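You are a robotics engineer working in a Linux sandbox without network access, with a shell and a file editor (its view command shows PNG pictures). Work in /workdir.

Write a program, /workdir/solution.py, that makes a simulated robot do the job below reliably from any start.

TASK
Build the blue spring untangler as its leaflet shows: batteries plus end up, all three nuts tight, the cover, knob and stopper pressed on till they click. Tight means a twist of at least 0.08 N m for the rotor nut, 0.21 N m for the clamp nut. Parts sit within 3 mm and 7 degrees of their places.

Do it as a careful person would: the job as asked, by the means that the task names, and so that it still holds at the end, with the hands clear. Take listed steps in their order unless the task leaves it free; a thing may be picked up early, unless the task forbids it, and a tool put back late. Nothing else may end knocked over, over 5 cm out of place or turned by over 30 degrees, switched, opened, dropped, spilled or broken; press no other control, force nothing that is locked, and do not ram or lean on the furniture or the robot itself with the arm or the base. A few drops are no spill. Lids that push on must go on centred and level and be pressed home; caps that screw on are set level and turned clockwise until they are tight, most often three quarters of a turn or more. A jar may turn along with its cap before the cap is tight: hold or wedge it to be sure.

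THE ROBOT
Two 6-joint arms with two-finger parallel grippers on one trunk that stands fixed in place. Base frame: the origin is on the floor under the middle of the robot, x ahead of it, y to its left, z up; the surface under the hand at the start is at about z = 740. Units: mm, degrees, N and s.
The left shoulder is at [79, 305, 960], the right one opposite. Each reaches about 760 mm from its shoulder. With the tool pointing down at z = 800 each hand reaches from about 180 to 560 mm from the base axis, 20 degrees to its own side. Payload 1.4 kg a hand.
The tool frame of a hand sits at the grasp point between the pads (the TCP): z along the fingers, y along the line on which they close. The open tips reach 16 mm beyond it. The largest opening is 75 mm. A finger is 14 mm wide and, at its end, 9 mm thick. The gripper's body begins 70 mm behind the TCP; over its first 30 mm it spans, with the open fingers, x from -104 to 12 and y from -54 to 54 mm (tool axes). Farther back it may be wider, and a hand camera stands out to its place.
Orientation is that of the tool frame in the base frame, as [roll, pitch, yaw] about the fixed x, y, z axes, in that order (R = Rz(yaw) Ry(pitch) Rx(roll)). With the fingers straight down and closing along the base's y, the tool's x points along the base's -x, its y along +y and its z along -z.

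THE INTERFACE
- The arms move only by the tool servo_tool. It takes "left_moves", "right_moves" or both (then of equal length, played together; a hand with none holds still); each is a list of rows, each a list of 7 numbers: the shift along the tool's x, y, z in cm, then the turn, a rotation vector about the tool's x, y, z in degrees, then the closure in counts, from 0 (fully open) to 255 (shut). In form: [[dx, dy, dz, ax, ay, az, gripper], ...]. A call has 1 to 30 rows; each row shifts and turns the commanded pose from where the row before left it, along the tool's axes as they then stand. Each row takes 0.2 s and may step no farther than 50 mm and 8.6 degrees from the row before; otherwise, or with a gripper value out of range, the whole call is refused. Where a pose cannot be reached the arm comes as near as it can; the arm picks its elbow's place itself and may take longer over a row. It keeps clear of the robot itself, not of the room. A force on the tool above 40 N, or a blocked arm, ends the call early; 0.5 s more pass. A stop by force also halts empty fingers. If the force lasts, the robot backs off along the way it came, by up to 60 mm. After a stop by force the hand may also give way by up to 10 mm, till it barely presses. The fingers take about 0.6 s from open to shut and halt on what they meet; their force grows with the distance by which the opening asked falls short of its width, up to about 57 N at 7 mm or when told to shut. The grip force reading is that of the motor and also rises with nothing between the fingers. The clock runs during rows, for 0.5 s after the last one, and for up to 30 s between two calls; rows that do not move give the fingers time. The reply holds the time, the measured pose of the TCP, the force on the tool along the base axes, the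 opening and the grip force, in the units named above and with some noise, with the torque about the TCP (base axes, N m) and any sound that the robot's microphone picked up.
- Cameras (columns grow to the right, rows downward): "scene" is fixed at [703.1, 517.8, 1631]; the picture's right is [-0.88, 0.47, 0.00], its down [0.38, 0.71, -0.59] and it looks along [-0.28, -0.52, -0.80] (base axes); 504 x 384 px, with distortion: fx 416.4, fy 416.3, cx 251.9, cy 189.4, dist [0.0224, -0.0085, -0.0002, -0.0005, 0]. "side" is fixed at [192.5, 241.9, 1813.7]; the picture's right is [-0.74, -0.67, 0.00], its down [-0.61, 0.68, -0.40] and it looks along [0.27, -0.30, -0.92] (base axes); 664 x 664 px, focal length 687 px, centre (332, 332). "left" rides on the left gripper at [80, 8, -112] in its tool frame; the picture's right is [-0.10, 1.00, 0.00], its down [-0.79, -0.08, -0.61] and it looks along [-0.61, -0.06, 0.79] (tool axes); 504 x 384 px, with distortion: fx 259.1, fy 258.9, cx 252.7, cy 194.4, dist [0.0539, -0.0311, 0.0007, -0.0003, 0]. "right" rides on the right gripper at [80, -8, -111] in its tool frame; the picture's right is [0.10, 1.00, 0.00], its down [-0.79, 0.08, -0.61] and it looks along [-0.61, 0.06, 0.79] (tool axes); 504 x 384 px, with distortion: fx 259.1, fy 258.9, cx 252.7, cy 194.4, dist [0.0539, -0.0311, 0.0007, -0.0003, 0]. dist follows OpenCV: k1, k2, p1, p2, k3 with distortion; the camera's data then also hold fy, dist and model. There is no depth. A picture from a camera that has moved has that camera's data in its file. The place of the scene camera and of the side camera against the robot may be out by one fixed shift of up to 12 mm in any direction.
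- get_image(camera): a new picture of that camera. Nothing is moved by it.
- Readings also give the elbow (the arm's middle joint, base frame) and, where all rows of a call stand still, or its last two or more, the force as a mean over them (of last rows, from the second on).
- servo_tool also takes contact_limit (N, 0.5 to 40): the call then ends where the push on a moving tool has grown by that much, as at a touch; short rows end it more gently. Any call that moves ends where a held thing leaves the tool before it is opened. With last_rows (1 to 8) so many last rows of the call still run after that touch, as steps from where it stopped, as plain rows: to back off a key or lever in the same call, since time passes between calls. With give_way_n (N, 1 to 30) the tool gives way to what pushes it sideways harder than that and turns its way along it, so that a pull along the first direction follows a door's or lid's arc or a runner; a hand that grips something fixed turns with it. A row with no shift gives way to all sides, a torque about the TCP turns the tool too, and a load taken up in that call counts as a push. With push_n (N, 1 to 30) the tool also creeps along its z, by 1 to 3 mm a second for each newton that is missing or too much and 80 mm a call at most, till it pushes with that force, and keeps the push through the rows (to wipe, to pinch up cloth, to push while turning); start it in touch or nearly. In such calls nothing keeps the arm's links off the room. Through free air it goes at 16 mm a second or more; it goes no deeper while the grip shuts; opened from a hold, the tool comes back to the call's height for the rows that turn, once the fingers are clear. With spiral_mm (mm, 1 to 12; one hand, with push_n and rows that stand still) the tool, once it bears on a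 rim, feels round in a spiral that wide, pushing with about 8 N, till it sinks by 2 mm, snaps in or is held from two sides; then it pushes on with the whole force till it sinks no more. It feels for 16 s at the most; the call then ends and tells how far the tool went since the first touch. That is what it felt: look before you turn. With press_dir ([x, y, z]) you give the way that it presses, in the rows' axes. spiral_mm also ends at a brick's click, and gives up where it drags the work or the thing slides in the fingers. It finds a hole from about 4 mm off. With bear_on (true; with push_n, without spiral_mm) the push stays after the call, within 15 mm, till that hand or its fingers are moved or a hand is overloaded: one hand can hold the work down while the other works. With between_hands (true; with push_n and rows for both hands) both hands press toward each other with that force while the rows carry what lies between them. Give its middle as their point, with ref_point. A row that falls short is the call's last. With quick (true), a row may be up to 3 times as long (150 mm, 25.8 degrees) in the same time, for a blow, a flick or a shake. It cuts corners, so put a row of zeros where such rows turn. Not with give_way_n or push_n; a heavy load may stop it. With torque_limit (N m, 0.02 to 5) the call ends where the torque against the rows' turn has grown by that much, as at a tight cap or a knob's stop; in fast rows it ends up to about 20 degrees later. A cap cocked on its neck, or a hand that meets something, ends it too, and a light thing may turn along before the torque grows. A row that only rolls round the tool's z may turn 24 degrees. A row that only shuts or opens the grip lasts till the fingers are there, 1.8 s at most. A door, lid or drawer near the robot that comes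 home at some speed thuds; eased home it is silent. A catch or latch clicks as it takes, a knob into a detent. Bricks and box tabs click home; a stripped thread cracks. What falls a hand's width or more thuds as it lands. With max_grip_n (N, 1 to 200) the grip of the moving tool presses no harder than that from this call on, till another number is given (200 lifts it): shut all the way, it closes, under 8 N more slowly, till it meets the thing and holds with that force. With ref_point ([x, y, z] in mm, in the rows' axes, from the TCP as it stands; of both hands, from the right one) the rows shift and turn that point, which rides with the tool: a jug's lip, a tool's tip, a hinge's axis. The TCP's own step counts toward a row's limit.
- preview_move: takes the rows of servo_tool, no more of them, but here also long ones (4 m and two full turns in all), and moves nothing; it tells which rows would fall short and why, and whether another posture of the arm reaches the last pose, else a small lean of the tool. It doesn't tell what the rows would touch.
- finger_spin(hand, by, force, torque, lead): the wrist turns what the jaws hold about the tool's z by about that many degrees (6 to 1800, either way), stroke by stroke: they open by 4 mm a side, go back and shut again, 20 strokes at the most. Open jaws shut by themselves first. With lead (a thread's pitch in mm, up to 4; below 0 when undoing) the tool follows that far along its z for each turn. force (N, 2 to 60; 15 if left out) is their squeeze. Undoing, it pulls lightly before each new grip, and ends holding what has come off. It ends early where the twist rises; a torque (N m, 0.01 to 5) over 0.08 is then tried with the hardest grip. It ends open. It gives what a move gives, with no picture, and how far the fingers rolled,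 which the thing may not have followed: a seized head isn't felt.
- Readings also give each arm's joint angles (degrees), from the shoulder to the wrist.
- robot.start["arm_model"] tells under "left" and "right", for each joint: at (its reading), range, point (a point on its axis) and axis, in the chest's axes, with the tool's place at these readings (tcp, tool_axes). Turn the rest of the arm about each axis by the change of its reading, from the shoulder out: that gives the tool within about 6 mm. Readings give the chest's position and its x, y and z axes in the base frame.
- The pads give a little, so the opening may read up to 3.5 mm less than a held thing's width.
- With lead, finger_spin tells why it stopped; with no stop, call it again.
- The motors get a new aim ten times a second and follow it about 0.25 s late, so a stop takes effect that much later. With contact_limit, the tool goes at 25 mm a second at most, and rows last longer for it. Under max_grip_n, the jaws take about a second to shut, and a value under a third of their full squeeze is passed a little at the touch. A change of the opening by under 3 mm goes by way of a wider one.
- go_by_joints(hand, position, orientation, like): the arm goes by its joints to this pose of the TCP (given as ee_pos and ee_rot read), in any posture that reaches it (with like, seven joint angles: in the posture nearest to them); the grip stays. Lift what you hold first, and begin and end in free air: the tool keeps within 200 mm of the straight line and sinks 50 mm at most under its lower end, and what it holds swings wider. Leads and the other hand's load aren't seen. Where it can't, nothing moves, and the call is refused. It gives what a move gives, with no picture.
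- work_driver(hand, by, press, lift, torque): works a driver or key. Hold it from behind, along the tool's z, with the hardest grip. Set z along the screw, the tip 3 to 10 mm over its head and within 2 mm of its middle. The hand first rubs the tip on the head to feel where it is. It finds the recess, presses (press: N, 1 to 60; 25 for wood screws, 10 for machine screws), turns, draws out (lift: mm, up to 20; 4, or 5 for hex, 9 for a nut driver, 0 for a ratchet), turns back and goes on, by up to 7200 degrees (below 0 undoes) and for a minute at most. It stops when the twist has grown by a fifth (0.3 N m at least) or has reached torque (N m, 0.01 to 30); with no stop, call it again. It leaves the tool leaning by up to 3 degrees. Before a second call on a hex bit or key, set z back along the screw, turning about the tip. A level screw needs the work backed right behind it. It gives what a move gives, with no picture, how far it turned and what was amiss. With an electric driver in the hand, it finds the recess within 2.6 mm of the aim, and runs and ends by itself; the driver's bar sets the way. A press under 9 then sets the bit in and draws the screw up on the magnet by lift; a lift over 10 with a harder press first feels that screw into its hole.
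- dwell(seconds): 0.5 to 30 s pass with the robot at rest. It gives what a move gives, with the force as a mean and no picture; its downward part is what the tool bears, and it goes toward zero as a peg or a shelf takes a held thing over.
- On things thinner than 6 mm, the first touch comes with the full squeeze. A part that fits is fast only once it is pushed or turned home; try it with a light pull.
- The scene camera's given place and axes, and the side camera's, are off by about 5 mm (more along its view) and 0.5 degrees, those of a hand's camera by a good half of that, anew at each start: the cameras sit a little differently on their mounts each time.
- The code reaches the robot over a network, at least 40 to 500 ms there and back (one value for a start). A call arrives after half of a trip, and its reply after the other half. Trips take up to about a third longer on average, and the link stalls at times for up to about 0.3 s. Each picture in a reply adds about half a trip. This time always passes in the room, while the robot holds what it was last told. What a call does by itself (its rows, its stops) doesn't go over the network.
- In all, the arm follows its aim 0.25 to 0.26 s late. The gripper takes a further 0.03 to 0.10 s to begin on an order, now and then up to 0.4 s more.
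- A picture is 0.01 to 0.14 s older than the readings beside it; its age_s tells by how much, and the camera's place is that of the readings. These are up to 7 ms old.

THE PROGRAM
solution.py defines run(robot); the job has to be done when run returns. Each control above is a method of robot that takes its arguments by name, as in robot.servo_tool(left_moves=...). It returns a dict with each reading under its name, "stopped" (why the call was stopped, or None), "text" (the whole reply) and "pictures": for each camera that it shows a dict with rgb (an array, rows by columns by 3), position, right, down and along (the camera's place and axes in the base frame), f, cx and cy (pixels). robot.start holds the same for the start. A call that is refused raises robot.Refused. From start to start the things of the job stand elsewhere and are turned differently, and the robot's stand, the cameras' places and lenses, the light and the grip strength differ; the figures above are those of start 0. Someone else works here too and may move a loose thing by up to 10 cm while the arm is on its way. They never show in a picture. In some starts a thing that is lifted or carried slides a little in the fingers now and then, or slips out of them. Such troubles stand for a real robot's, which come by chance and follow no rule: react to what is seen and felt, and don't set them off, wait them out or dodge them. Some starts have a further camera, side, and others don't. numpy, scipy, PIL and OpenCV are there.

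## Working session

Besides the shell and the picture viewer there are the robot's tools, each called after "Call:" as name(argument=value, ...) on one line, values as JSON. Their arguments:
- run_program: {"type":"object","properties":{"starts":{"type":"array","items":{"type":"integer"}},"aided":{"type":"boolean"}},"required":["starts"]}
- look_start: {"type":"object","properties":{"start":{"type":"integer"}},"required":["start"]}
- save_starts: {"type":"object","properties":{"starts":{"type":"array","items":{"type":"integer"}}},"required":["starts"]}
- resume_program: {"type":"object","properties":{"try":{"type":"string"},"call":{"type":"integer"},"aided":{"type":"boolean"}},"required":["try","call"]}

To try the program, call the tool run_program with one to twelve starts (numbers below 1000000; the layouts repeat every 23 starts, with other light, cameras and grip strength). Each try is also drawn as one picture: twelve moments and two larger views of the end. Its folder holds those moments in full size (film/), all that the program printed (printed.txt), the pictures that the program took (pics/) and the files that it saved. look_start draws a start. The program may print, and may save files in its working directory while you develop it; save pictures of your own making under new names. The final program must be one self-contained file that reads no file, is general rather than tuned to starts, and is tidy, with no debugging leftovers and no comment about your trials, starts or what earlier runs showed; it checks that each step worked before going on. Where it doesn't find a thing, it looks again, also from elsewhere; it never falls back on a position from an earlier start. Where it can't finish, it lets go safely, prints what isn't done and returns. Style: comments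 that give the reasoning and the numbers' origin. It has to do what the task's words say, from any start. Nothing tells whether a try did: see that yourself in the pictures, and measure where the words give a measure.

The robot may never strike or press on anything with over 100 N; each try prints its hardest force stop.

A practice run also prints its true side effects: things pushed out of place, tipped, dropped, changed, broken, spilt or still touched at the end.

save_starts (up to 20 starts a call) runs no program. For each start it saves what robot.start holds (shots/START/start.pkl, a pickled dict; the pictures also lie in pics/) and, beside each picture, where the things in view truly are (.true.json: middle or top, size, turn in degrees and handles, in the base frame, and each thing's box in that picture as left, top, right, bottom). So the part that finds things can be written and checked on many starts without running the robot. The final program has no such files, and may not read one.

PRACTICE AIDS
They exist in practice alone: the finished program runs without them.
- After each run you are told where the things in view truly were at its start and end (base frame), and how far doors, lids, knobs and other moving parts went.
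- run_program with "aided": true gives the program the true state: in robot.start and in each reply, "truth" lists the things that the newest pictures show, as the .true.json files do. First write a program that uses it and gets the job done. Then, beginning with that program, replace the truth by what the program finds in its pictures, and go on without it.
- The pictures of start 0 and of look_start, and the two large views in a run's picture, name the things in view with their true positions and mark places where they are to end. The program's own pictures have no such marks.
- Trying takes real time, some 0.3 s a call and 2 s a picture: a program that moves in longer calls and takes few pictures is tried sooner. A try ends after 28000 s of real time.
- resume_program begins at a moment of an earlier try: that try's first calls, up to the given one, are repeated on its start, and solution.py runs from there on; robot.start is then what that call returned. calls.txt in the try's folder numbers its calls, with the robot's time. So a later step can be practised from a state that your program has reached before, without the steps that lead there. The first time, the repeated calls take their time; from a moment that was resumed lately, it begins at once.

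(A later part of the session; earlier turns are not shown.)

```bash
cd /workdir && cat src/8_job.py
```

```text
# ---------------------------------------------------------------- nuts

class Wrench:
    """A hand at work on a nut: it grips, swings round the nut's axis, opens and swings back.

    So far out, the arm can't hold the hand upright, so the wrist alone can't do it. height is the nut's over its seat.
    """

    def __init__(self, shop, step):
        self.shop, self.step, self.height, self.unseen = shop, step, step.part.T[2, 3] - step.seat[2, 3], 0
        self.arm, self.G, self.opening, self.turns = shop.swing(step)
        self.sinks = step.pitch * np.ptp(self.turns) / 360
        shop.park(shop.other(self.arm))
        self.arm.begin(self.opening)
        shop.come_over(self.arm, self.tool(self.turns[0]))
        self.measure()
        self.measure()

    def tool(self, turns):
        return self.shop.world(up(self.height) @ self.step.seat) @ Rz(turns) @ self.G

    def postures(self, turns, push=0.0):
        arm, axis = self.arm, self.shop.world(self.step.seat)[:3, 3]
        way = arm.joints(self.tool(turns))
        return way + arm.sag + np.reshape(push, (-1, 1)) * [arm.straining(q, axis) for q in way]

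    def sweep(self, turns, push=0.0):
        """Aims for a swing through these headings; each leads by what the joints' friction holds back.

        A push is gone by the end, or the hand would drop when it opens.
        """
        way = self.postures(turns, push * np.minimum(np.arange(len(turns))[::-1] / 2, 1))
        return list(way[1:] + 0.8 * np.abs(Arm.STICK) * np.tanh(10 * np.diff(way, axis=0)))

    def measure(self):
        """See how high the nut is on its thread and whether the base has moved, and make ready for a stroke.

        Low on its thread, a nut's edges are hard to make out; but there it can hardly be anywhere else.
        A picture puts it up to 1.2 mm too low or 0.8 too high; within that, the count of strokes is the better guide.
        """
        shop, part = self.shop, self.step.part
        part.T = up(self.height) @ self.step.seat
        shop.attend(part, (0.4, 0.4, 1.5), 0.5)
        shop.belief.blur('base', spread((0.7, 0.7, 0), (0, 0, 0.7)))
        self.unseen = 0 if shop.look(self.arm, 0.33) or not shop.in_sight else self.unseen + 1
        if self.unseen > 2:
            raise Setback(f'the {part.kind.name} is not to be made out on its thread')
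        self.height, self.arm.aim = part.T[2, 3] - self.step.seat[2, 3], None
        self.step.thread = np.clip(self.step.thread, self.height - 0.8, self.height + 1.2)
        self.make_ready(1.8)

    def make_ready(self, within):
        """Have the open fingers round the nut at the first heading; if they have caught, lift them first."""
        arm, T = self.arm, self.tool(self.turns[0])
        miss = arm.miss(arm.joints(T), 0.6)
        if miss > 4 and arm.tool().T[2, 3] < T[2, 3] + 4:
            arm.begin(self.opening)
            arm.glide(up(8) @ arm.tool().T, 4)
            arm.glide(up(8) @ T, 3)
        if miss > within:
            arm.aim = None
            arm.glide(T, 1.8, upright=0.6)

    def grip(self, squeeze, then=()):
        self.arm.grip(0, squeeze, then)
        if abs(self.arm.width + 1 - self.step.kind.widths[0]) > 3.5:
            raise Slip(f'the fingers are not on the {self.step.kind.name}')

    def swing_back(self):
        """Open, and swing to the first heading from the one that the hand has reached."""
        arm, postures = self.arm, self.postures(self.turns)
        reached = np.argmin(norm(postures - arm.q))
        arm.grip(self.opening, then=self.sweep(self.turns[reached::-1]) + arm.shaken([postures[0]] * 3, (1.3, 1.1, 0)))

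    def strokes(self, count):
        """So many strokes with a grip of 10 N, which slips short of tight; False once the nut stays behind."""
        try:
            for _ in range(count):
                self.make_ready(2.6)
                self.grip(10, self.sweep(self.turns, 1.5))
                self.height, self.step.thread = max(self.height - self.sinks, 0), self.step.thread - self.sinks
                self.swing_back()
        except Slip:
            self.swing_back()
            return False
        return True

    def run_down(self, goal):
        """Down to this height, or till it stops; while it is still high, one stop may be a mere slip of the fingers."""
        step, start, stops = self.step, self.height, 0
        while step.thread > goal and stops < (3 if step.thread > 1.2 else 1):
            before, count = self.height, math.ceil(min(step.thread - goal, max(step.thread / 2, 0.7), 1.6) / self.sinks)
            free = self.strokes(count)
            self.measure()
            stops += not free or before - self.height < 0.35 * count * self.sinks
        if self.height > 3:
            if start - self.height < 0.5 and self.height > 5:
                step.undo()
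            raise Setback(f'the {step.kind.name} does not run down')
        step.home = True

    def tighten(self):
        """Turn in small steps with the hardest grip, reading the twist at each, with the friction shaken out.

        A push of 8 N keeps the base from turning along, and the strokes are short in case it does. The push is
        less where it would wind a joint up by over 8 degrees.
        """
        arm, step = self.arm, self.step
        push = min(8, 8 / np.abs(arm.straining(arm.q, arm.tool().T[:3, 3])).max())
        for _ in range(10):
            twists = [0.0]
            with contextlib.suppress(Slip):
                self.grip(200)
                for q in self.postures(self.turns[0] - np.arange(0, 30.1, 2), push):
                    arm.send(arm.shaken([q] * 5, (1.5, 1.4, 1.2, 1.05, 0)))
                    twists.append(arm.reply[arm.hand + '_ft_torque'][2])
                    if self.proven(twists) > 1.15 * step.torque:
                        print(f'The {step.kind.name} is tight: {self.proven(twists):.2f} N m or more.')
                        step.tight = True
                        break
                arm.send([arm.q])
            self.swing_back()
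            if not step.tight and np.mean(twists[-6:]) < 0.07:
                self.strokes(math.ceil(0.25 / self.sinks))
            self.measure()
            if step.tight:
                return
        raise Setback(f'the {step.kind.name} does not get tight')

    @staticmethod
    def proven(twists):
        """The least twist that the last few readings prove: a free nut reads 0.03 N m, and each scatters by 0.04."""
        return max(np.mean(twists[-n:]) - 0.03 - 0.14 / math.sqrt(n) for n in range(2, len(twists) + 1))


# ---------------------------------------------------------------- the job

class Job(Finder):
    """The handling of the parts. missed is where a part was last known before it went missing."""

    def __init__(self, robot):
        super().__init__(robot)
        self.held_width, self.missed, self.upset = 0, None, False

    def lose(self, why):
        self.parts.remove(self.focus)
        self.fallen += [self.focus.kind] * bool(self.holder)
        for step in self.steps:
            if step.part is self.focus:
                step.undo()
        self.missed, self.focus, self.holder = self.focus.middle(), None, None
        return Setback(why)

    def take(self, part, carry):
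        arm = carry.arm
        part.T = inv(self.belief.base()) @ carry.start
        self.attend(part, (2.5, 2.5, 0.6), np.array([0.5, 0.5, 2]))

        def goal():
            return self.anchor().T @ carry.reach

        arm.begin(carry.opening)
        self.come_over(arm, goal())
        for height in (18, 0, 0):
            if not self.look(arm, 0.45) and self.in_sight:
                raise self.lose(f'the {part.kind.name} is not where it was')
            if arm.miss(arm.joints(up(height) @ goal()), 0.9) > 1.9:
                arm.glide(up(height) @ goal(), 2.5 if height else 1.4, upright=0.4 if height else 0.9)
        arm.grip(0, 30)
        if not -4.2 < arm.width - carry.width < 2:  # the pads give by up to 3.5 mm
            arm.grip(carry.opening)
            raise Setback(f'the fingers did not close right on the {part.kind.name}')
        # the pads centre and square the part; along them it stays as it was, and a round one may roll between them
        off = untwist(inv(arm.tool().T) @ goal()) * [1, 0, 1, 0, 1, 0]
        self.holder, self.offset, self.held_width, part.score = arm, inv(carry.G), arm.width, 1.0
        self.belief.reset('part', twist(off), spread((1.5, 0.4, 1.5), (1, 2, 1)))
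        if part.kind.fold and len(part.kind.widths) > 6:
            self.belief.blur('part', adjoint(self.offset) @ spread(0, (0, 0, 4)) @ adjoint(self.offset).T)
        arm.glide(up(RISE) @ arm.tool().T, 5)
        self.look(arm)

    def bringing(self, T):
        """The tool pose that puts the held part at T in the base's frame."""
        return self.world(T) @ inv(self.anchor().T) @ self.holder.tool().T

    def carry_over(self, T, height):
        height = self.come_over(self.holder, self.bringing(T), height)
        self.belief.blur('part', spread((1, 0.1, 1), (0.2, 1.5, 0.2)))
        return height

    def watch(self, T, heights):
        """Send the other arm to where it sees the held part at the first of these heights over T, clear at all."""
        arm, watcher = self.holder, self.other(self.holder)
        low = self.focus.kind.points[self.focus.kind.points[:, 2] < 20][::5]
        points = move(self.world(up(heights[0]) @ T), low)
        postures = [arm.joints(up(z) @ self.bringing(T)) for z in heights] + [arm.q]
        postures = [q for q in postures if np.isfinite(q).all()]
        ray = points.mean(0) - arm.camera(postures[0]).T[:3, 3]
        for _ in range(3):
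            q = self.vantage(watcher, points, (25, 15, 38), (260, 310, 360, 420), [ray * [1, 1, 0]], postures)[1]
            with contextlib.suppress(Setback):
                if q is not None:
                    watcher.opening = 75
                    self.travel(watcher, q)
                return

    def look_twice(self, last):
        """Pictures from both hands; whether either shows the part in focus."""
        seen, base_seen = self.look(self.other(last)), self.base_seen
        seen = self.look(last) or seen
        if not (base_seen or self.base_seen):
            raise Setback('the base is not where it was')
        return seen

    def align(self, T, within):
        """Bring the held part to T by what both cameras show."""
        arm, kind = self.holder, self.focus.kind
        for attempt in range(4):
            if not self.look_twice(arm) and self.in_sight and not self.look(arm, 0.45):
                raise Setback(f'the {kind.name} is not to be made out in the hand')
            error = untwist(inv(T) @ self.placed())
            tilt, rim = math.degrees(norm(error[3:5])), abs(error[5]) * kind.radius * (kind.fold in (1, 2))
            if max(norm(error[:2]), abs(error[2]) / 3, tilt, rim * 2) < within * (1 + attempt / 4):
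                return
            arm.glide(self.bringing(T), within)

    def height(self, seat):
        return self.placed()[2, 3] - seat[2, 3]

    def bear(self, T, forces, radii=0.0):
        """Push the held part down at T. One that must be turned right is wiggled, at its rim by a third as far."""
        kind = self.focus.kind
        self.holder.bear(self.bringing(T), self.world(T)[:3, 3], forces, radii, 18 / kind.radius * (kind.fold > 0))

    def insert(self, step, seat):
        """Down into the seat, feeling round for it where the part lands on a rim; a nut goes as far as its thread."""
        arm = self.holder
        under = self.obstacles(self.focus)
        under = under[norm(under[:, :2] - self.world(seat)[:2, 3]) < step.kind.radius - 2]
        clear = under[:, 2].max() - self.world(seat)[2, 3] + 8
        hover, catch = step.depth + 6, up(step.depth - 1) @ seat
        beside = shift(step.beside, 0, 0) @ seat
        top = self.carry_over(beside, max(RISE, clear))
        self.watch(seat, (hover, 0))
        self.align(up(top) @ beside, 3)
        if clear > hover + 5:
            arm.glide(self.bringing(up(clear) @ beside), 1.5)
            self.align(up(clear) @ beside, 1.8)
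        if step.beside:
            arm.glide(self.bringing(up(hover) @ beside), 1.5, 6)
        caught = step.depth - min(3, 0.55 * step.depth)
        for attempt in range(4):
            arm.glide(self.bringing(up(hover) @ seat), 1.5, 6)
            self.align(up(hover) @ seat, 1.5)
            self.bear(catch, np.r_[np.linspace(0, 2.2, 10), [2.2] * 4], 1.5 * np.sin(np.linspace(0, math.pi, 14)))
            if self.height(seat) > caught:
                self.bear(catch, (1 + attempt % 2) * np.interp(range(54), [0, 30, 48], [0.8, 1.2, 2.5]),
                          np.interp(range(54), [0, 30, 50], [1, 5, 0]))
            self.belief.blur('base', spread((0.5, 0.5, 0), (0, 0, 0.2)))
            if self.height(seat) < caught or step.clicked() or step.torque and attempt:
                if step.torque:
                    return self.bear(up(self.height(seat)) @ seat, [2, 3, 4, 4, 4, 4])
                self.bear(seat, [0.5, 1, 1.5, 2, 2, 2])
                if step.click:
                    return self.press(step, seat)
                if self.height(seat) > 1.5:
                    self.bear(seat, [4] * 18, 3 * np.sin(np.linspace(0, math.pi, 18)))
                if self.height(seat) < 1.5:
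                    return None
        raise Setback(f'the {step.kind.name} does not go in')

    def press(self, step, seat):
        """Harder and harder, circling a little in between in case the part sits on a rim, until the click."""
        for force, radius in zip((4, 7, 7, 10, 10, 13, 13, 16, 16, 20, 25), (0, 0, 2, 0, 3, 0, 2, 0, 3, 0, 0)):
            if not step.clicked():
                rows = np.arange(14 if radius else 5)
                self.bear(shift(*(self.placed() - seat)[:2, 3] / 2, 0) @ seat, np.minimum(force, force - 2 + rows),
                          radius * np.sin(rows / rows[-1] * math.pi))
        if not step.clicked():
            raise Setback(f'the {step.kind.name} does not click')

    def let_go(self, opening):
        arm = self.holder
        arm.sag = np.zeros(6)
        arm.send([arm.q])
        self.placed()
        self.attend(self.focus, (1.2, 1.2, 2), np.array([2, 2, 3]))
        arm.grip(opening)
        self.withdraw(arm)

    def set_down(self, T, opening):
        arm = self.holder
        self.carry_over(T, RISE)
        self.look(arm)
        arm.glide(up(6) @ self.bringing(T), 2)
        self.bear(T, [0.5, 1, 1, 1])
        self.let_go(opening)
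        self.focus = None

    def put_away(self):
        """Set the held part down on a free spot, with the grip as it is."""
        arm, part = self.holder, self.focus
        try:
            self.withdraw(arm)
        except Setback:
            for step in self.steps:
                if step.has(part):  # it is stuck fast, and would drag the base along
                    step.part = part
                    return self.let_go(self.held_width + 8)
            raise
        self.look(arm)
        G, obstacles = inv(self.anchor().T) @ arm.tool().T, self.obstacles(part)
        rest = max(part.kind.rests, key=lambda rest: rest[2, :3] @ self.placed()[2, :3])
        poses = [self.world(spot) @ Rz(yaw) @ rest
                 for spot in self.spots(part, obstacles) + self.pedestal(part) for yaw in range(0, 360, 15)]
        site, = self.wary([Site(arm, part.kind, poses, G[None], np.array([self.held_width + 1]), obstacles)])
        site.cost += norm((site.tools - arm.tool().T)[:, :3, 3]) / 150
        while np.isnan(site.opening[np.argmin(site.cost)]):
            site.check(np.argmin(site.cost))
        k = np.argmin(site.cost)
        if np.isinf(site.cost[k]):
            return self.lower()
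        return self.set_down(inv(self.belief.base()) @ poses[k], site.opening[k])

    def lower(self):
        """The last resort: straight down with the held part, onto whatever is under it."""
        arm, own, things = self.holder, move(self.anchor().T, self.focus.kind.points), self.obstacles(self.focus)
        under = things[cKDTree(own[:, :2]).query(things[:, :2])[0] < 4]
        with contextlib.suppress(Setback):
            arm.glide(up(min(under[:, 2].max(initial=TABLE) + 1 - own[:, 2].min(), 0)) @ arm.tool().T, 3)
        self.let_go(min(self.held_width + 12, 75))

    def find_in_seat(self, part):
        """Make out a part that was let go in its seat, from two sides."""
        self.attend(part, (1.5, 1.5, 3), np.array([3, 3, 4]))
        views, seen = [], False
        for elevations in ((50, 35), (30, 45)):
            views.append(self.visit(part.points()[::12], elevations, (170, 220, 280, 340), views))
            seen = self.see_focus(views[-1]).good or seen
        if not seen:
            raise self.lose(f'the {part.kind.name} is not to be seen in its place')

    def sits(self, step):
        """The seats leave about a millimetre of play, so a part farther off than a picture's error is not in."""
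        T, seat, fold = step.part.T, self.seat(step), step.kind.fold
        x, y, z = (T - seat)[:3, 3]
        turned = abs(wrap(bearing(T[:, 0]) - bearing(seat[:, 0]), 360 / fold)) if fold else 0
        return math.hypot(x, y) < 4 and abs(z) < (step.depth if step.pitch else 2.5) and lean(T) < 5.5 and turned < 6

    def confirm(self, step, arm=None):
        """See that a part sits right in its seat: by its click, from where the hands are, or from two other sides."""
        part, seat = step.part, self.seat(step)
        if step.clicked():
            part.T = seat
        elif not (arm and self.look_twice(arm) and self.sits(step)):
            self.find_in_seat(part)
            if not self.sits(step):
                step.undo()
                raise Setback(f'the {part.kind.name} does not sit right')
        part.T = shift(*part.T[:2, 3], (part.T if step.pitch else seat)[2, 3]) @ Rz(bearing(part.T[:, 0]))
        part.fitted, self.focus = True, None

    def screw(self, step):
        """Run a nut down, and tighten it once all of its kind are on: a clamp nut alone would tip the plate."""
        wrench = Wrench(self, step)
        alone = any(other.kind is step.kind and not other.part for other in self.steps)
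        wrench.run_down(0.35 if alone else -0.25)
        if not alone:
            wrench.tighten()
        self.withdraw(wrench.arm)
        self.focus = None

    def shift_aside(self, part, carry):
        if carry is None:
            raise Setback(f'no grip on the {part.kind.name}')
        end = inv(self.belief.base()) @ carry.end
        self.take(part, carry)
        self.set_down(end, carry.release)

    def clear_away(self, part, *keep_free):
        part = self.inspect(part)
        self.shift_aside(part, self.aside(part, self.obstacles(part), *keep_free))

    def advance(self, step):
        """The next thing to do for this step: a carry, a look at the seat, or the turning of a nut."""
        if step.part and step.click and not step.home:
            step.undo()  # it has popped off again
        if step.part:
            return self.screw(step) if step.part.fitted else self.confirm(step)
        part = min((part for part in self.unfitted() if part.kind is step.kind),
                   key=lambda part: lean(part.T) // 30 - 9 * step.has(part))
        part = part if step.has(part) else self.inspect(part)
        other, carry, final = self.plan(part, step)
        if other is part and (carry is None or carry.cost > 20) and self.shut_in() is part:
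            return self.pull_base()  # it has fallen or been put there since the start
        if not final:
            return self.shift_aside(part, carry) if other is part else self.clear_away(other)
        seat = inv(self.belief.base()) @ carry.end
        self.take(part, carry)
        try:
            self.insert(step, seat)
        except Setback:
            if not step.clicked():  # the jolt of the click may itself stop the arm
                raise
        step.part = part
        self.let_go(carry.release)
        self.confirm(step, carry.arm)

    def clear_hands(self):
        for arm in sorted(self.arms, key=lambda arm: arm is self.holder):
            arm.take_aim()
            if arm is self.holder and arm.width < self.held_width - 3:
                print(self.lose(f'the {self.focus.kind.name} has slipped from the fingers'))
            if arm is self.holder:
                self.put_away()
            if arm.opening < arm.width - 2:
                arm.grip(min(arm.width + 8, 75))
            self.park(arm)
        self.focus = None

    def recover(self):
        """With the hands empty and clear, see where the base and any missing part have got to."""
        self.clear_hands()
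        before, T = self.belief.base(), self.spot_base(self.robot.get_image(camera='scene')['pictures']['scene'])
        if T is not None and norm(untwist(inv(before) @ T) * [1, 1, 1, 0, 0, 300]) > 25:
            self.belief.reset('base', T, spread((15, 15, 0), (0, 0, 2)))
            self.rebase(before)
            self.visit(BASE.points(40), (55,), (400,), [])
        if self.surveyed and self.missing():
            self.search([], self.missed)

    def persist(self, task, done, tries):
        """Repeat a task until it is done. After any setback, clear up, and be wary of the pose at which it came."""
        for _ in range(tries):
            self.aimed = None
            try:
                if self.upset:
                    self.recover()
                    self.upset = False
                if done():
                    return True
                task()
            except Hopeless:
                raise
            except Exception as setback:  # a refused call, or a search left with nothing to choose from, is one too
                print('Setback:', setback)
                self.failed += [self.aimed] * (self.aimed is not None and not isinstance(setback, Slip))
                self.upset = True
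        return done()

    def pull_base(self):
        """Pull the base clear of a part that is shut in behind it; parts that stand in its way go first."""
        way, swept, hit = self.slide(self.shut_in())
        if hit:
            return self.clear_away(hit[0], move(self.belief.base(), swept))
        carry = self.hauling(way)
        if carry is None:
            raise Setback('no way to make room behind the base')
        arm = carry.arm
        arm.begin(carry.opening)
        self.come_over(arm, self.world(HANDLE_PLACE) @ carry.G)
        for height in (18, 0):
            self.see_base(arm.view())
            arm.glide(self.world(up(height) @ HANDLE_PLACE) @ carry.G, 2)
        arm.grip(0)
        before, start = self.belief.base(), arm.tool().T
        try:
            arm.pull(before[:3, :3] @ way)
        finally:
            T = arm.tool().T @ inv(start) @ self.world(HANDLE_PLACE)
            self.belief.value['base'] = shift(*T[:2, 3], TABLE + DECK) @ Rz(bearing(T[:, 0])) @ inv(HANDLE_PLACE)
            self.belief.blur('base', spread((4, 4, 0), (0, 0, 4)))
            self.rebase(before)
        arm.grip(carry.opening)
        self.withdraw(arm)
        self.visit(BASE.points(40), (55,), (330, 400), [])

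    def do(self, step):
        if not self.persist(lambda: self.advance(step), step.done, 12):
            raise Hopeless(f'the {step.kind.name} would not go in')
        print(f'The {step.kind.name} ' + ('has clicked home.' if step.click else 'is in its place.'))
        like = [other for other in self.steps if other.kind is step.kind]
        for nut in like if step is like[-1] else ():
            if not self.persist(lambda: self.screw(nut), lambda: nut.tight, 4):
                raise Hopeless(f'the {step.kind.name} would not get tight')

    def build(self):
        if not self.persist(self.survey, lambda: self.surveyed, 3):
            raise Hopeless('the parts were not found')
        self.persist(self.pull_base, lambda: not self.shut_in(), 5)
        self.persist(lambda: self.clear_away(self.hemmed_in()), lambda: not self.hemmed_in(), 4)
        for _ in range(len(self.steps) + 4):  # a part that pops off is put on again
            for step in [step for step in self.steps if not step.done()][:1]:
                self.do(step)

    def finish(self):
        """Set down whatever is held, draw both hands back, and tell what is left to do."""
        for attempt in range(4):
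                if attempt > 1 and self.holder:
                    self.lower()
                self.clear_hands()
                break
        left = [step.kind.name + ' (not tight)' * step.done() for step in self.steps
                if not (step.done() and step.tight)]
        print('Not done: ' + ', '.join(left) if left else 'The untangler is built.')


def run(robot):
    job = Job(robot)
    try:
        job.build()
    except Hopeless as reason:
        print('Giving up:', reason)
    job.finish()
```

```bash
cd /workdir && sed -i 's/self.advance(step), step.done, 12)/self.advance(step), step.done, 16)/' src/8_job.py && printf '\nLIMIT = 4500\nSTOP = 99\n' > dev/cfg.py && ./build.sh && python3 unused.py; awk 'length>120' solution.py; grep -n "open(\|pickle\|truth\|LIMIT\|STOP\b" solution.py; tail -12 solution.py; rm -rf src_027; cp -r src src_027; md5sum solution.py; df -h /workdir | tail -1
```

```text
def run 2668
attr __dict__ 597
attr __dict__ 1095
never passed mesh q
        left = [step.kind.name + ' (not tight)' * step.done() for step in self.steps
                if not (step.done() and step.tight)]
        print('Not done: ' + ', '.join(left) if left else 'The untangler is built.')


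def run(robot):
    job = Job(robot)
    try:
        job.build()
    except Hopeless as reason:
        print('Giving up:', reason)
    job.finish()
704345b5f9d9cd77d1bcb3ab6fcf6751  solution.py
/dev/vda        252G  6.2G   76G   8% /
```

Call:
run_program(starts=[207,208,210,212,215,217,219,221,224,227], aided=false)

```text
start 207: the program ran to its end; ended at 2817 s after 1130 calls; force stops 0; side effects: none; picture: runs/027_start207/film.png
truly, at the start (base frame, mm): battery cell middle [569.0, 79.0, 765.0], turned -48.0 degrees; beater peg middle [530.0, -442.0, 756.0], turned 145.0 degrees; battery cell middle [513.0, 144.0, 765.0], turned 168.0 degrees; beater peg middle [587.0, -424.0, 756.0], turned 83.0 degrees; spacer ring middle [508.0, 216.0, 745.0], turned 103.0 degrees; beater rotor middle [367.0, 182.0, 748.0], turned 138.0 degrees; untangler drum middle [467.0, -480.0, 770.0], turned 150.0 degrees; outlet chute middle [296.0, -284.0, 754.0], turned -169.0 degrees; spring cup middle [431.0, 55.0, 759.0], turned 11.0 degrees; drum plate middle [555.0, -278.0, 744.0], turned -2.0 degrees; feed hopper middle [530.0, -334.0, 761.0], turned -129.0 degrees; battery cover middle [675.0, 185.0, 754.0], turned -142.0 degrees; speed knob middle [331.0, 103.0, 749.0], turned 79.0 degrees; rotor nut middle [723.0, -454.0, 749.0], turned -96.0 degrees; clamp nut middle [363.0, -127.0, 748.0], turned 13.0 degrees; clamp nut middle [275.0, -137.0, 748.0], turned 101.0 degrees
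truly, at the end (base frame, mm): battery cell middle [523.0, -44.0, 775.0], turned -46.0 degrees; beater peg middle [533.0, -161.0, 831.0], turned -118.0 degrees; battery cell middle [557.0, -44.0, 775.0], turned 136.0 degrees; beater peg middle [534.0, -129.0, 831.0], turned -175.0 degrees; spacer ring middle [534.0, -146.0, 801.0], turned 59.0 degrees; beater rotor middle [534.0, -145.0, 814.0], turned 90.0 degrees; untangler drum middle [532.0, -144.0, 826.0], turned -90.0 degrees; outlet chute middle [484.0, -145.0, 810.0], turned -90.0 degrees; spring cup middle [444.0, -145.0, 769.0], turned -91.0 degrees; drum plate middle [534.0, -145.0, 860.0], turned 89.0 degrees; feed hopper middle [534.0, -145.0, 878.0], turned -98.0 degrees; battery cover middle [540.0, -44.0, 790.0], turned -91.0 degrees; speed knob middle [454.0, -51.0, 777.0], turned 87.0 degrees; rotor nut middle [534.0, -146.0, 824.0], turned -56.0 degrees; clamp nut middle [534.0, -101.0, 873.0], turned -25.0 degrees; clamp nut middle [534.0, -191.0, 873.0], turned 120.0 degrees
The battery is in its place.
The battery is in its place.
The speed knob has clicked home.
The battery cover has clicked home.
The spacer is in its place.
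The rotor is in its place.
The rotor nut is tight: 0.11 N m or more.
The rotor nut is in its place.
The peg is in its place.
The peg is in its place.
The cup is in its place.
The drum is in its place.
The chute is in its place.
Setback: the plate is not to be made out in the hand
The plate is in its place.
The clamp nut is in its place.
The clamp nut is tight: 0.24 N m or more.
The clamp nut is in its place.
The clamp nut is tight: 0.28 N m or more.
The hopper is in its place.
The stopper has clicked home.
The untangler is built.

start 208: the program ran to its end; ended at 3926 s after 1431 calls; force stops 0; side effects: none; picture: runs/027_start208/film.png
truly, at the start (base frame, mm): battery cell middle [487.0, 227.0, 765.0], turned 127.0 degrees; beater peg middle [663.0, -68.0, 756.0], turned 144.0 degrees; battery cell middle [407.0, 226.0, 765.0], turned -92.0 degrees; beater peg middle [443.0, 20.0, 756.0], turned 110.0 degrees; spacer ring middle [405.0, -132.0, 745.0], turned -99.0 degrees; beater rotor middle [604.0, 262.0, 748.0], turned -137.0 degrees; untangler drum middle [617.0, -226.0, 770.0], turned 175.0 degrees; outlet chute middle [446.0, -453.0, 754.0], turned 86.0 degrees; spring cup middle [525.0, 160.0, 759.0], turned -172.0 degrees; drum plate middle [566.0, -423.0, 744.0], turned 103.0 degrees; feed hopper middle [350.0, -221.0, 761.0], turned 7.0 degrees; battery cover middle [619.0, 125.0, 754.0], turned -99.0 degrees; speed knob middle [647.0, 199.0, 749.0], turned -171.0 degrees; rotor nut middle [448.0, -226.0, 758.0], turned 57.0 degrees; clamp nut middle [362.0, 56.0, 748.0], turned 14.0 degrees; clamp nut middle [379.0, -70.0, 748.0], turned 157.0 degrees
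truly, at the end (base frame, mm): battery cell middle [574.0, 18.0, 775.0], turned 84.0 degrees; beater peg middle [556.0, -102.0, 831.0], turned 65.0 degrees; battery cell middle [541.0, 16.0, 775.0], turned -141.0 degrees; beater peg middle [555.0, -70.0, 831.0], turned 179.0 degrees; spacer ring middle [556.0, -85.0, 801.0], turned -141.0 degrees; beater rotor middle [556.0, -86.0, 814.0], turned -88.0 degrees; untangler drum middle [555.0, -86.0, 826.0], turned -88.0 degrees; outlet chute middle [506.0, -87.0, 810.0], turned -88.0 degrees; spring cup middle [467.0, -89.0, 769.0], turned -88.0 degrees; drum plate middle [557.0, -86.0, 860.0], turned -88.0 degrees; feed hopper middle [557.0, -86.0, 878.0], turned -36.0 degrees; battery cover middle [558.0, 17.0, 790.0], turned -88.0 degrees; speed knob middle [472.0, 6.0, 777.0], turned 169.0 degrees; clamp nut middle [558.0, -130.0, 873.0], turned -83.0 degrees; clamp nut middle [555.0, -40.0, 873.0], turned 139.0 degrees; hopper stopper middle [557.0, -86.0, 906.0], turned 100.0 degrees
The battery is in its place.
The battery is in its place.
The speed knob has clicked home.
The battery cover has clicked home.
Setback: the right arm was stopped: stopped in row 14 (right hand): the held thing left the tool; the commanded pose is now the measured one
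the spacer has slipped from the fingers
The spacer is in its place.
Setback: the rotor does not go in
Setback: the right arm was stopped: stopped in row 14 (right hand): the held thing left the tool; the commanded pose is now the measured one
the rotor has slipped from the fingers
The rotor is in its place.
Setback: the right arm was stopped: stopped in row 5 (right hand): the arm was blocked; the commanded pose is now the measured one
The rotor nut is in its place.
The rotor nut is tight: 0.12 N m or more.
The peg is in its place.
The peg is in its place.
The cup is in its place.
The drum is in its place.
The chute is in its place.
The plate is in its place.
The clamp nut is in its place.
The clamp nut is tight: 0.33 N m or more.
The clamp nut is in its place.
The clamp nut is tight: 0.26 N m or more.
The hopper is in its place.
The stopper has clicked home.
The untangler is built.

start 210: the program ran to its end; ended at 2958 s after 1149 calls; force stops 0; side effects: none; picture: runs/027_start210/film.png
truly, at the start (base frame, mm): battery cell middle [565.0, 294.0, 765.0], turned 125.0 degrees; beater peg middle [368.0, 89.0, 756.0], turned -174.0 degrees; battery cell middle [727.0, 306.0, 765.0], turned 84.0 degrees; beater peg middle [337.0, -291.0, 756.0], turned 64.0 degrees; spacer ring middle [516.0, 213.0, 745.0], turned -5.0 degrees; beater rotor middle [524.0, 360.0, 748.0], turned 55.0 degrees; untangler drum middle [593.0, -128.0, 770.0], turned -175.0 degrees; outlet chute middle [291.0, -201.0, 754.0], turned 135.0 degrees; spring cup middle [460.0, 181.0, 759.0], turned 94.0 degrees; drum plate middle [558.0, -242.0, 744.0], turned -97.0 degrees; feed hopper middle [535.0, -342.0, 761.0], turned 91.0 degrees; battery cover middle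 [606.0, 201.0, 754.0], turned -38.0 degrees; speed knob middle [677.0, 328.0, 749.0], turned -163.0 degrees; rotor nut middle [346.0, -63.0, 749.0], turned -29.0 degrees; clamp nut middle [626.0, -9.0, 748.0], turned 67.0 degrees; clamp nut middle [313.0, 182.0, 748.0], turned -68.0 degrees
truly, at the end (base frame, mm): battery cell middle [525.0, 126.0, 775.0], turned 39.0 degrees; beater peg middle [508.0, 38.0, 831.0], turned -136.0 degrees; battery cell middle [492.0, 125.0, 775.0], turned 100.0 degrees; beater peg middle [509.0, 7.0, 831.0], turned 116.0 degrees; spacer ring middle [509.0, 23.0, 801.0], turned 15.0 degrees; beater rotor middle [509.0, 23.0, 814.0], turned 93.0 degrees; untangler drum middle [507.0, 24.0, 826.0], turned -87.0 degrees; outlet chute middle [459.0, 21.0, 810.0], turned -87.0 degrees; spring cup middle [420.0, 18.0, 769.0], turned -88.0 degrees; drum plate middle [509.0, 23.0, 860.0], turned -88.0 degrees; feed hopper middle [509.0, 23.0, 878.0], turned 122.0 degrees; battery cover middle [509.0, 125.0, 790.0], turned -87.0 degrees; speed knob middle [424.0, 113.0, 777.0], turned 164.0 degrees; clamp nut middle [511.0, -22.0, 873.0], turned 45.0 degrees; clamp nut middle [507.0, 68.0, 873.0], turned -46.0 degrees; hopper stopper middle [509.0, 23.0, 906.0], turned -58.0 degrees
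The battery is in its place.
The battery is in its place.
The speed knob has clicked home.
The battery cover has clicked home.
The spacer is in its place.
The rotor is in its place.
The rotor nut is tight: 0.12 N m or more.
The rotor nut is in its place.
The peg is in its place.
The peg is in its place.
The cup is in its place.
The drum is in its place.
The chute is in its place.
The plate is in its place.
The clamp nut is in its place.
The clamp nut is tight: 0.26 N m or more.
The clamp nut is in its place.
The clamp nut is tight: 0.29 N m or more.
The hopper is in its place.
The stopper has clicked home.
The untangler is built.

start 212: the program ran to its end; ended at 3247 s after 1157 calls; force stops 0; side effects: none; picture: runs/027_start212/film.png
truly, at the start (base frame, mm): battery cell middle [452.0, 262.0, 765.0], turned -110.0 degrees; beater peg middle [683.0, -276.0, 744.0], turned 147.0 degrees; battery cell middle [630.0, 332.0, 765.0], turned -33.0 degrees; beater peg middle [551.0, -245.0, 756.0], turned -118.0 degrees; spacer ring middle [707.0, 393.0, 745.0], turned 136.0 degrees; beater rotor middle [375.0, 277.0, 748.0], turned -179.0 degrees; untangler drum middle [511.0, -302.0, 770.0], turned -164.0 degrees; outlet chute middle [601.0, -143.0, 754.0], turned -119.0 degrees; spring cup middle [515.0, 313.0, 759.0], turned 118.0 degrees; drum plate middle [668.0, -235.0, 744.0], turned 146.0 degrees; feed hopper middle [515.0, -235.0, 757.0], turned -2.0 degrees; battery cover middle [624.0, 256.0, 754.0], turned -165.0 degrees; speed knob middle [403.0, 188.0, 749.0], turned -48.0 degrees; rotor nut middle [405.0, 105.0, 749.0], turned 147.0 degrees; clamp nut middle [347.0, 79.0, 748.0], turned 155.0 degrees; clamp nut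 middle [390.0, 14.0, 748.0], turned 20.0 degrees
truly, at the end (base frame, mm): battery cell middle [606.0, 157.0, 775.0], turned -160.0 degrees; beater peg middle [584.0, 39.0, 831.0], turned -99.0 degrees; battery cell middle [573.0, 156.0, 775.0], turned -53.0 degrees; beater peg middle [584.0, 71.0, 831.0], turned -16.0 degrees; spacer ring middle [584.0, 55.0, 801.0], turned 131.0 degrees; beater rotor middle [585.0, 55.0, 814.0], turned -90.0 degrees; untangler drum middle [584.0, 55.0, 826.0], turned -91.0 degrees; outlet chute middle [534.0, 55.0, 810.0], turned -90.0 degrees; spring cup middle [494.0, 56.0, 769.0], turned 90.0 degrees; drum plate middle [584.0, 54.0, 860.0], turned -90.0 degrees; feed hopper middle [584.0, 54.0, 878.0], turned 115.0 degrees; battery cover middle [590.0, 157.0, 790.0], turned -91.0 degrees; speed knob middle [504.0, 149.0, 777.0], turned 3.0 degrees; rotor nut middle [584.0, 55.0, 824.0], turned 176.0 degrees; clamp nut middle [584.0, 10.0, 873.0], turned 73.0 degrees; clamp nut middle [585.0, 100.0, 873.0], turned 32.0 degrees
The battery is in its place.
The battery is in its place.
The speed knob has clicked home.
The battery cover has clicked home.
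The spacer is in its place.
The rotor is in its place.
The rotor nut is tight: 0.09 N m or more.
The rotor nut is in its place.
The peg is in its place.
The peg is in its place.
The cup is in its place.
The drum is in its place.
The chute is in its place.
The plate is in its place.
The clamp nut is in its place.
The clamp nut is tight: 0.24 N m or more.
The clamp nut is in its place.
The clamp nut is tight: 0.25 N m or more.
The hopper is in its place.
The stopper has clicked home.
The untangler is built.

start 215: the program ran to its end; ended at 2838 s after 1147 calls; force stops 0; side effects: none; picture: runs/027_start215/film.png
truly, at the start (base frame, mm): battery cell middle [520.0, 176.0, 765.0], turned -67.0 degrees; beater peg middle [339.0, -342.0, 756.0], turned -53.0 degrees; battery cell middle [591.0, 128.0, 765.0], turned 170.0 degrees; beater peg middle [559.0, -246.0, 756.0], turned -94.0 degrees; spacer ring middle [415.0, 247.0, 745.0], turned 156.0 degrees; beater rotor middle [469.0, 309.0, 748.0], turned 75.0 degrees; untangler drum middle [545.0, -323.0, 770.0], turned -49.0 degrees; outlet chute middle [330.0, -29.0, 754.0], turned 53.0 degrees; spring cup middle [357.0, 259.0, 759.0], turned -82.0 degrees; drum plate middle [559.0, -164.0, 744.0], turned 2.0 degrees; feed hopper middle [468.0, -407.0, 761.0], turned -105.0 degrees; battery cover middle [602.0, 216.0, 754.0], turned -158.0 degrees; speed knob middle [674.0, 257.0, 749.0], turned 172.0 degrees; rotor nut middle [613.0, -91.0, 749.0], turned 61.0 degrees; clamp nut middle [296.0, -126.0, 748.0], turned 124.0 degrees; clamp nut middle [367.0, 143.0, 748.0], turned 15.0 degrees
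truly, at the end (base frame, mm): battery cell middle [523.0, 57.0, 775.0], turned -80.0 degrees; beater peg middle [535.0, -61.0, 831.0], turned 8.0 degrees; battery cell middle [556.0, 57.0, 775.0], turned 132.0 degrees; beater peg middle [534.0, -29.0, 831.0], turned -14.0 degrees; beater rotor middle [534.0, -46.0, 814.0], turned 90.0 degrees; untangler drum middle [533.0, -47.0, 826.0], turned -90.0 degrees; outlet chute middle [484.0, -46.0, 810.0], turned -90.0 degrees; spring cup middle [445.0, -46.0, 769.0], turned -90.0 degrees; drum plate middle [534.0, -46.0, 860.0], turned 90.0 degrees; feed hopper middle [534.0, -46.0, 878.0], turned -80.0 degrees; battery cover middle [540.0, 57.0, 790.0], turned -90.0 degrees; speed knob middle [454.0, 49.0, 777.0], turned 172.0 degrees; rotor nut middle [534.0, -45.0, 824.0], turned -10.0 degrees; clamp nut middle [534.0, -90.0, 873.0], turned 8.0 degrees; clamp nut middle [534.0, 0.0, 873.0], turned -17.0 degrees; hopper stopper middle [534.0, -46.0, 906.0], turned 56.0 degrees
The battery is in its place.
The battery is in its place.
The speed knob has clicked home.
The battery cover has clicked home.
The spacer is in its place.
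The rotor is in its place.
The rotor nut is tight: 0.11 N m or more.
The rotor nut is in its place.
The peg is in its place.
The peg is in its place.
The cup is in its place.
The drum is in its place.
The chute is in its place.
The plate is in its place.
The clamp nut is in its place.
The clamp nut is tight: 0.25 N m or more.
The clamp nut is in its place.
The clamp nut is tight: 0.32 N m or more.
The hopper is in its place.
The stopper has clicked home.
The untangler is built.

start 217: the program ran to its end; ended at 3337 s after 1124 calls; force stops 0; side effects: none; picture: runs/027_start217/film.png
truly, at the start (base frame, mm): battery cell middle [558.0, 131.0, 765.0], turned -36.0 degrees; beater peg middle [614.0, -436.0, 756.0], turned -112.0 degrees; battery cell middle [593.0, 191.0, 765.0], turned -99.0 degrees; beater peg middle [464.0, -180.0, 756.0], turned 78.0 degrees; spacer ring middle [311.0, 218.0, 745.0], turned -64.0 degrees; beater rotor middle [412.0, 188.0, 748.0], turned -146.0 degrees; untangler drum middle [646.0, -326.0, 770.0], turned 51.0 degrees; outlet chute middle [458.0, -398.0, 754.0], turned -82.0 degrees; spring cup middle [403.0, 111.0, 759.0], turned -5.0 degrees; drum plate middle [570.0, -239.0, 744.0], turned 0.0 degrees; feed hopper middle [504.0, -205.0, 758.0], turned 62.0 degrees; battery cover middle [345.0, -31.0, 754.0], turned 32.0 degrees; speed knob middle [494.0, 176.0, 749.0], turned -125.0 degrees; rotor nut middle [354.0, -121.0, 749.0], turned -109.0 degrees; clamp nut middle [291.0, -217.0, 748.0], turned -137.0 degrees; clamp nut middle [350.0, 43.0, 748.0], turned -16.0 degrees
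truly, at the end (base frame, mm): battery cell middle [556.0, 6.0, 775.0], turned -64.0 degrees; beater peg middle [534.0, -112.0, 831.0], turned -131.0 degrees; battery cell middle [523.0, 7.0, 775.0], turned -109.0 degrees; beater peg middle [534.0, -80.0, 831.0], turned 139.0 degrees; spacer ring middle [534.0, -96.0, 801.0], turned -132.0 degrees; beater rotor middle [534.0, -96.0, 814.0], turned -90.0 degrees; untangler drum middle [533.0, -96.0, 826.0], turned -90.0 degrees; outlet chute middle [484.0, -95.0, 810.0], turned -90.0 degrees; spring cup middle [445.0, -95.0, 769.0], turned -91.0 degrees; drum plate middle [535.0, -95.0, 860.0], turned 90.0 degrees; feed hopper middle [534.0, -95.0, 878.0], turned -19.0 degrees; battery cover middle [540.0, 7.0, 790.0], turned 90.0 degrees; speed knob middle [454.0, -1.0, 777.0], turned 173.0 degrees; rotor nut middle [534.0, -95.0, 824.0], turned 110.0 degrees; clamp nut middle [534.0, -140.0, 873.0], turned 75.0 degrees; clamp nut middle [535.0, -50.0, 873.0], turned -59.0 degrees
The battery is in its place.
The battery is in its place.
The speed knob has clicked home.
The battery cover has clicked home.
The spacer is in its place.
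The rotor is in its place.
The rotor nut is tight: 0.22 N m or more.
The rotor nut is in its place.
The peg is in its place.
The peg is in its place.
The cup is in its place.
The drum is in its place.
The chute is in its place.
Setback: the right arm was stopped: stopped in row 10 (right hand): the held thing left the tool; the commanded pose is now the measured one
the plate has slipped from the fingers
The plate is in its place.
The clamp nut is in its place.
The clamp nut is tight: 0.30 N m or more.
The clamp nut is in its place.
The clamp nut is tight: 0.27 N m or more.
The hopper is in its place.
The stopper has clicked home.
The untangler is built.

start 219: the program ran to its end; ended at 3073 s after 1159 calls; force stops 0; side effects: none; picture: runs/027_start219/film.png
truly, at the start (base frame, mm): battery cell middle [541.0, 451.0, 765.0], turned 165.0 degrees; beater peg middle [296.0, 316.0, 756.0], turned -131.0 degrees; battery cell middle [598.0, 505.0, 765.0], turned -40.0 degrees; beater peg middle [347.0, 332.0, 756.0], turned 5.0 degrees; spacer ring middle [590.0, 571.0, 745.0], turned 76.0 degrees; beater rotor middle [536.0, 668.0, 748.0], turned 138.0 degrees; untangler drum middle [484.0, -59.0, 770.0], turned 40.0 degrees; outlet chute middle [378.0, -63.0, 754.0], turned 46.0 degrees; spring cup middle [616.0, 376.0, 759.0], turned -90.0 degrees; drum plate middle [579.0, 122.0, 744.0], turned 2.0 degrees; feed hopper middle [294.0, 130.0, 761.0], turned 24.0 degrees; battery cover middle [699.0, 615.0, 754.0], turned 128.0 degrees; speed knob middle [456.0, 456.0, 749.0], turned 1.0 degrees; rotor nut middle [511.0, 40.0, 749.0], turned 97.0 degrees; clamp nut middle [363.0, 273.0, 748.0], turned 128.0 degrees; clamp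 nut middle [356.0, 219.0, 748.0], turned -19.0 degrees
truly, at the end (base frame, mm): battery cell middle [555.0, 357.0, 775.0], turned -152.0 degrees; beater peg middle [533.0, 271.0, 831.0], turned 63.0 degrees; battery cell middle [522.0, 357.0, 775.0], turned -81.0 degrees; beater peg middle [533.0, 239.0, 831.0], turned 32.0 degrees; spacer ring middle [533.0, 255.0, 801.0], turned 44.0 degrees; beater rotor middle [533.0, 255.0, 814.0], turned 90.0 degrees; untangler drum middle [531.0, 254.0, 826.0], turned -90.0 degrees; outlet chute middle [483.0, 255.0, 810.0], turned -90.0 degrees; spring cup middle [443.0, 255.0, 769.0], turned -90.0 degrees; drum plate middle [534.0, 255.0, 860.0], turned 89.0 degrees; feed hopper middle [534.0, 255.0, 878.0], turned 121.0 degrees; battery cover middle [539.0, 357.0, 790.0], turned 89.0 degrees; speed knob middle [453.0, 349.0, 777.0], turned 11.0 degrees; rotor nut middle [534.0, 255.0, 824.0], turned 37.0 degrees; clamp nut middle [534.0, 300.0, 873.0], turned 7.0 degrees; clamp nut middle [534.0, 210.0, 873.0], turned -79.0 degrees
The battery is in its place.
The battery is in its place.
The speed knob has clicked home.
The battery cover has clicked home.
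The spacer is in its place.
The rotor is in its place.
The rotor nut is tight: 0.14 N m or more.
The rotor nut is in its place.
The peg is in its place.
The peg is in its place.
The cup is in its place.
The drum is in its place.
The chute is in its place.
The plate is in its place.
The clamp nut is in its place.
The clamp nut is tight: 0.25 N m or more.
The clamp nut is in its place.
The clamp nut is tight: 0.34 N m or more.
The hopper is in its place.
The stopper has clicked home.
The untangler is built.

start 221: the program ran to its end; ended at 3308 s after 1163 calls; force stops 0; side effects: none; picture: runs/027_start221/film.png
truly, at the start (base frame, mm): battery cell middle [553.0, 495.0, 765.0], turned 95.0 degrees; beater peg middle [398.0, 232.0, 756.0], turned 32.0 degrees; battery cell middle [470.0, 553.0, 765.0], turned 37.0 degrees; beater peg middle [359.0, 194.0, 756.0], turned -29.0 degrees; spacer ring middle [624.0, 304.0, 745.0], turned 154.0 degrees; beater rotor middle [632.0, 619.0, 748.0], turned 172.0 degrees; untangler drum middle [595.0, 114.0, 770.0], turned -64.0 degrees; outlet chute middle [629.0, -16.0, 753.0], turned -30.0 degrees; spring cup middle [340.0, 449.0, 759.0], turned 22.0 degrees; drum plate middle [681.0, -37.0, 744.0], turned 24.0 degrees; feed hopper middle [296.0, 133.0, 761.0], turned -18.0 degrees; battery cover middle [441.0, 445.0, 754.0], turned -111.0 degrees; speed knob middle [317.0, 350.0, 749.0], turned -45.0 degrees; rotor nut middle [322.0, 269.0, 749.0], turned 128.0 degrees; clamp nut middle [549.0, 589.0, 748.0], turned 127.0 degrees; clamp nut middle [475.0, -65.0, 748.0], turned 166.0 degrees
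truly, at the end (base frame, mm): battery cell middle [557.0, 356.0, 775.0], turned 131.0 degrees; beater peg middle [534.0, 271.0, 831.0], turned -31.0 degrees; battery cell middle [523.0, 357.0, 775.0], turned -16.0 degrees; beater peg middle [534.0, 239.0, 831.0], turned 52.0 degrees; spacer ring middle [534.0, 255.0, 801.0], turned 78.0 degrees; beater rotor middle [534.0, 255.0, 814.0], turned 90.0 degrees; untangler drum middle [531.0, 255.0, 826.0], turned -89.0 degrees; outlet chute middle [484.0, 255.0, 810.0], turned -89.0 degrees; spring cup middle [445.0, 255.0, 769.0], turned -89.0 degrees; drum plate middle [535.0, 255.0, 860.0], turned 89.0 degrees; feed hopper middle [535.0, 256.0, 878.0], turned 64.0 degrees; battery cover middle [540.0, 357.0, 790.0], turned -90.0 degrees; speed knob middle [454.0, 349.0, 777.0], turned -117.0 degrees; rotor nut middle [535.0, 255.0, 824.0], turned -81.0 degrees; clamp nut middle [535.0, 300.0, 873.0], turned 115.0 degrees; clamp nut middle [535.0, 210.0, 873.0], turned 114.0 degrees
The battery is in its place.
The battery is in its place.
The speed knob has clicked home.
The battery cover has clicked home.
The spacer is in its place.
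The rotor is in its place.
The rotor nut is tight: 0.13 N m or more.
The rotor nut is in its place.
The peg is in its place.
The peg is in its place.
The cup is in its place.
The drum is in its place.
The chute is in its place.
The plate is in its place.
The clamp nut is in its place.
The clamp nut is tight: 0.27 N m or more.
The clamp nut is in its place.
The clamp nut is tight: 0.24 N m or more.
The hopper is in its place.
The stopper has clicked home.
The untangler is built.

start 224: the program ran to its end; ended at 3156 s after 1175 calls; force stops 0; side effects: none; picture: runs/027_start224/film.png
truly, at the start (base frame, mm): battery cell middle [432.0, 275.0, 765.0], turned 5.0 degrees; beater peg middle [442.0, -263.0, 765.0], turned -80.0 degrees; battery cell middle [597.0, 187.0, 765.0], turned 8.0 degrees; beater peg middle [362.0, -195.0, 756.0], turned -76.0 degrees; spacer ring middle [420.0, 57.0, 745.0], turned -57.0 degrees; beater rotor middle [745.0, 256.0, 748.0], turned 120.0 degrees; untangler drum middle [548.0, -411.0, 770.0], turned 179.0 degrees; outlet chute middle [645.0, -425.0, 754.0], turned -178.0 degrees; spring cup middle [375.0, 198.0, 759.0], turned 165.0 degrees; drum plate middle [605.0, -232.0, 744.0], turned 12.0 degrees; feed hopper middle [330.0, -322.0, 761.0], turned 151.0 degrees; battery cover middle [567.0, 81.0, 754.0], turned -99.0 degrees; speed knob middle [367.0, 101.0, 749.0], turned -102.0 degrees; rotor nut middle [411.0, -397.0, 749.0], turned 15.0 degrees; clamp nut middle [429.0, -130.0, 748.0], turned 89.0 degrees; clamp nut middle [488.0, 86.0, 748.0], turned -40.0 degrees
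truly, at the end (base frame, mm): beater peg middle [584.0, -80.0, 831.0], turned -33.0 degrees; battery cell middle [606.0, 6.0, 775.0], turned -40.0 degrees; beater peg middle [584.0, -112.0, 831.0], turned -56.0 degrees; spacer ring middle [583.0, -95.0, 801.0], turned -105.0 degrees; beater rotor middle [585.0, -96.0, 814.0], turned 90.0 degrees; untangler drum middle [583.0, -95.0, 826.0], turned -91.0 degrees; outlet chute middle [534.0, -96.0, 810.0], turned -90.0 degrees; spring cup middle [495.0, -95.0, 769.0], turned 89.0 degrees; drum plate middle [584.0, -95.0, 860.0], turned 90.0 degrees; feed hopper middle [584.0, -96.0, 878.0], turned -91.0 degrees; battery cover middle [590.0, 7.0, 790.0], turned -90.0 degrees; speed knob middle [504.0, -1.0, 777.0], turned -94.0 degrees; rotor nut middle [584.0, -95.0, 824.0], turned 65.0 degrees; clamp nut middle [585.0, -50.0, 873.0], turned 75.0 degrees; clamp nut middle [584.0, -140.0, 873.0], turned -112.0 degrees; hopper stopper middle [584.0, -96.0, 906.0], turned 166.0 degrees
The battery is in its place.
The battery is in its place.
The speed knob has clicked home.
The battery cover has clicked home.
The spacer is in its place.
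The rotor is in its place.
The rotor nut is tight: 0.13 N m or more.
The rotor nut is in its place.
The peg is in its place.
The peg is in its place.
The cup is in its place.
The drum is in its place.
The chute is in its place.
The plate is in its place.
The clamp nut is in its place.
The clamp nut is tight: 0.25 N m or more.
The clamp nut is in its place.
The clamp nut is tight: 0.26 N m or more.
The hopper is in its place.
The stopper has clicked home.
The untangler is built.

start 227: the program ran to its end; ended at 2590 s after 1014 calls; force stops 0; side effects: none; picture: runs/027_start227/film.png
truly, at the start (base frame, mm): battery cell middle [460.0, 292.0, 765.0], turned 140.0 degrees; beater peg middle [618.0, -128.0, 756.0], turned 177.0 degrees; battery cell middle [306.0, 294.0, 765.0], turned -170.0 degrees; beater peg middle [439.0, -256.0, 756.0], turned -57.0 degrees; spacer ring middle [437.0, 350.0, 745.0], turned -37.0 degrees; beater rotor middle [563.0, 285.0, 748.0], turned -30.0 degrees; untangler drum middle [601.0, -220.0, 770.0], turned 132.0 degrees; outlet chute middle [471.0, -309.0, 754.0], turned -126.0 degrees; spring cup middle [561.0, 365.0, 759.0], turned -94.0 degrees; drum plate middle [564.0, -66.0, 744.0], turned -9.0 degrees; feed hopper middle [498.0, -170.0, 761.0], turned -149.0 degrees; battery cover middle [446.0, 231.0, 754.0], turned 103.0 degrees; speed knob middle [324.0, 174.0, 749.0], turned -174.0 degrees; rotor nut middle [286.0, 95.0, 749.0], turned -49.0 degrees; clamp nut middle [369.0, 250.0, 748.0], turned -13.0 degrees; clamp nut middle [300.0, -7.0, 748.0], turned -86.0 degrees
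truly, at the end (base frame, mm): battery cell middle [556.0, 156.0, 775.0], turned -160.0 degrees; beater peg middle [534.0, 70.0, 831.0], turned -168.0 degrees; battery cell middle [523.0, 157.0, 775.0], turned 87.0 degrees; beater peg middle [534.0, 39.0, 831.0], turned -12.0 degrees; spacer ring middle [534.0, 55.0, 801.0], turned 2.0 degrees; beater rotor middle [534.0, 55.0, 814.0], turned -90.0 degrees; untangler drum middle [532.0, 55.0, 826.0], turned -90.0 degrees; outlet chute middle [484.0, 55.0, 810.0], turned -90.0 degrees; spring cup middle [444.0, 55.0, 769.0], turned -89.0 degrees; drum plate middle [534.0, 55.0, 860.0], turned -90.0 degrees; feed hopper middle [534.0, 55.0, 878.0], turned -124.0 degrees; battery cover middle [540.0, 157.0, 790.0], turned 91.0 degrees; speed knob middle [454.0, 149.0, 777.0], turned -25.0 degrees; rotor nut middle [534.0, 55.0, 824.0], turned 62.0 degrees; clamp nut middle [534.0, 10.0, 873.0], turned -8.0 degrees; clamp nut middle [534.0, 100.0, 873.0], turned -94.0 degrees
The battery is in its place.
The battery is in its place.
The speed knob has clicked home.
The battery cover has clicked home.
The spacer is in its place.
The rotor is in its place.
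The rotor nut is tight: 0.17 N m or more.
The rotor nut is in its place.
The peg is in its place.
The peg is in its place.
The cup is in its place.
The drum is in its place.
The chute is in its place.
The plate is in its place.
The clamp nut is in its place.
The clamp nut is tight: 0.25 N m or more.
The clamp nut is in its place.
The clamp nut is tight: 0.25 N m or more.
The hopper is in its place.
The stopper has clicked home.
The untangler is built.
```

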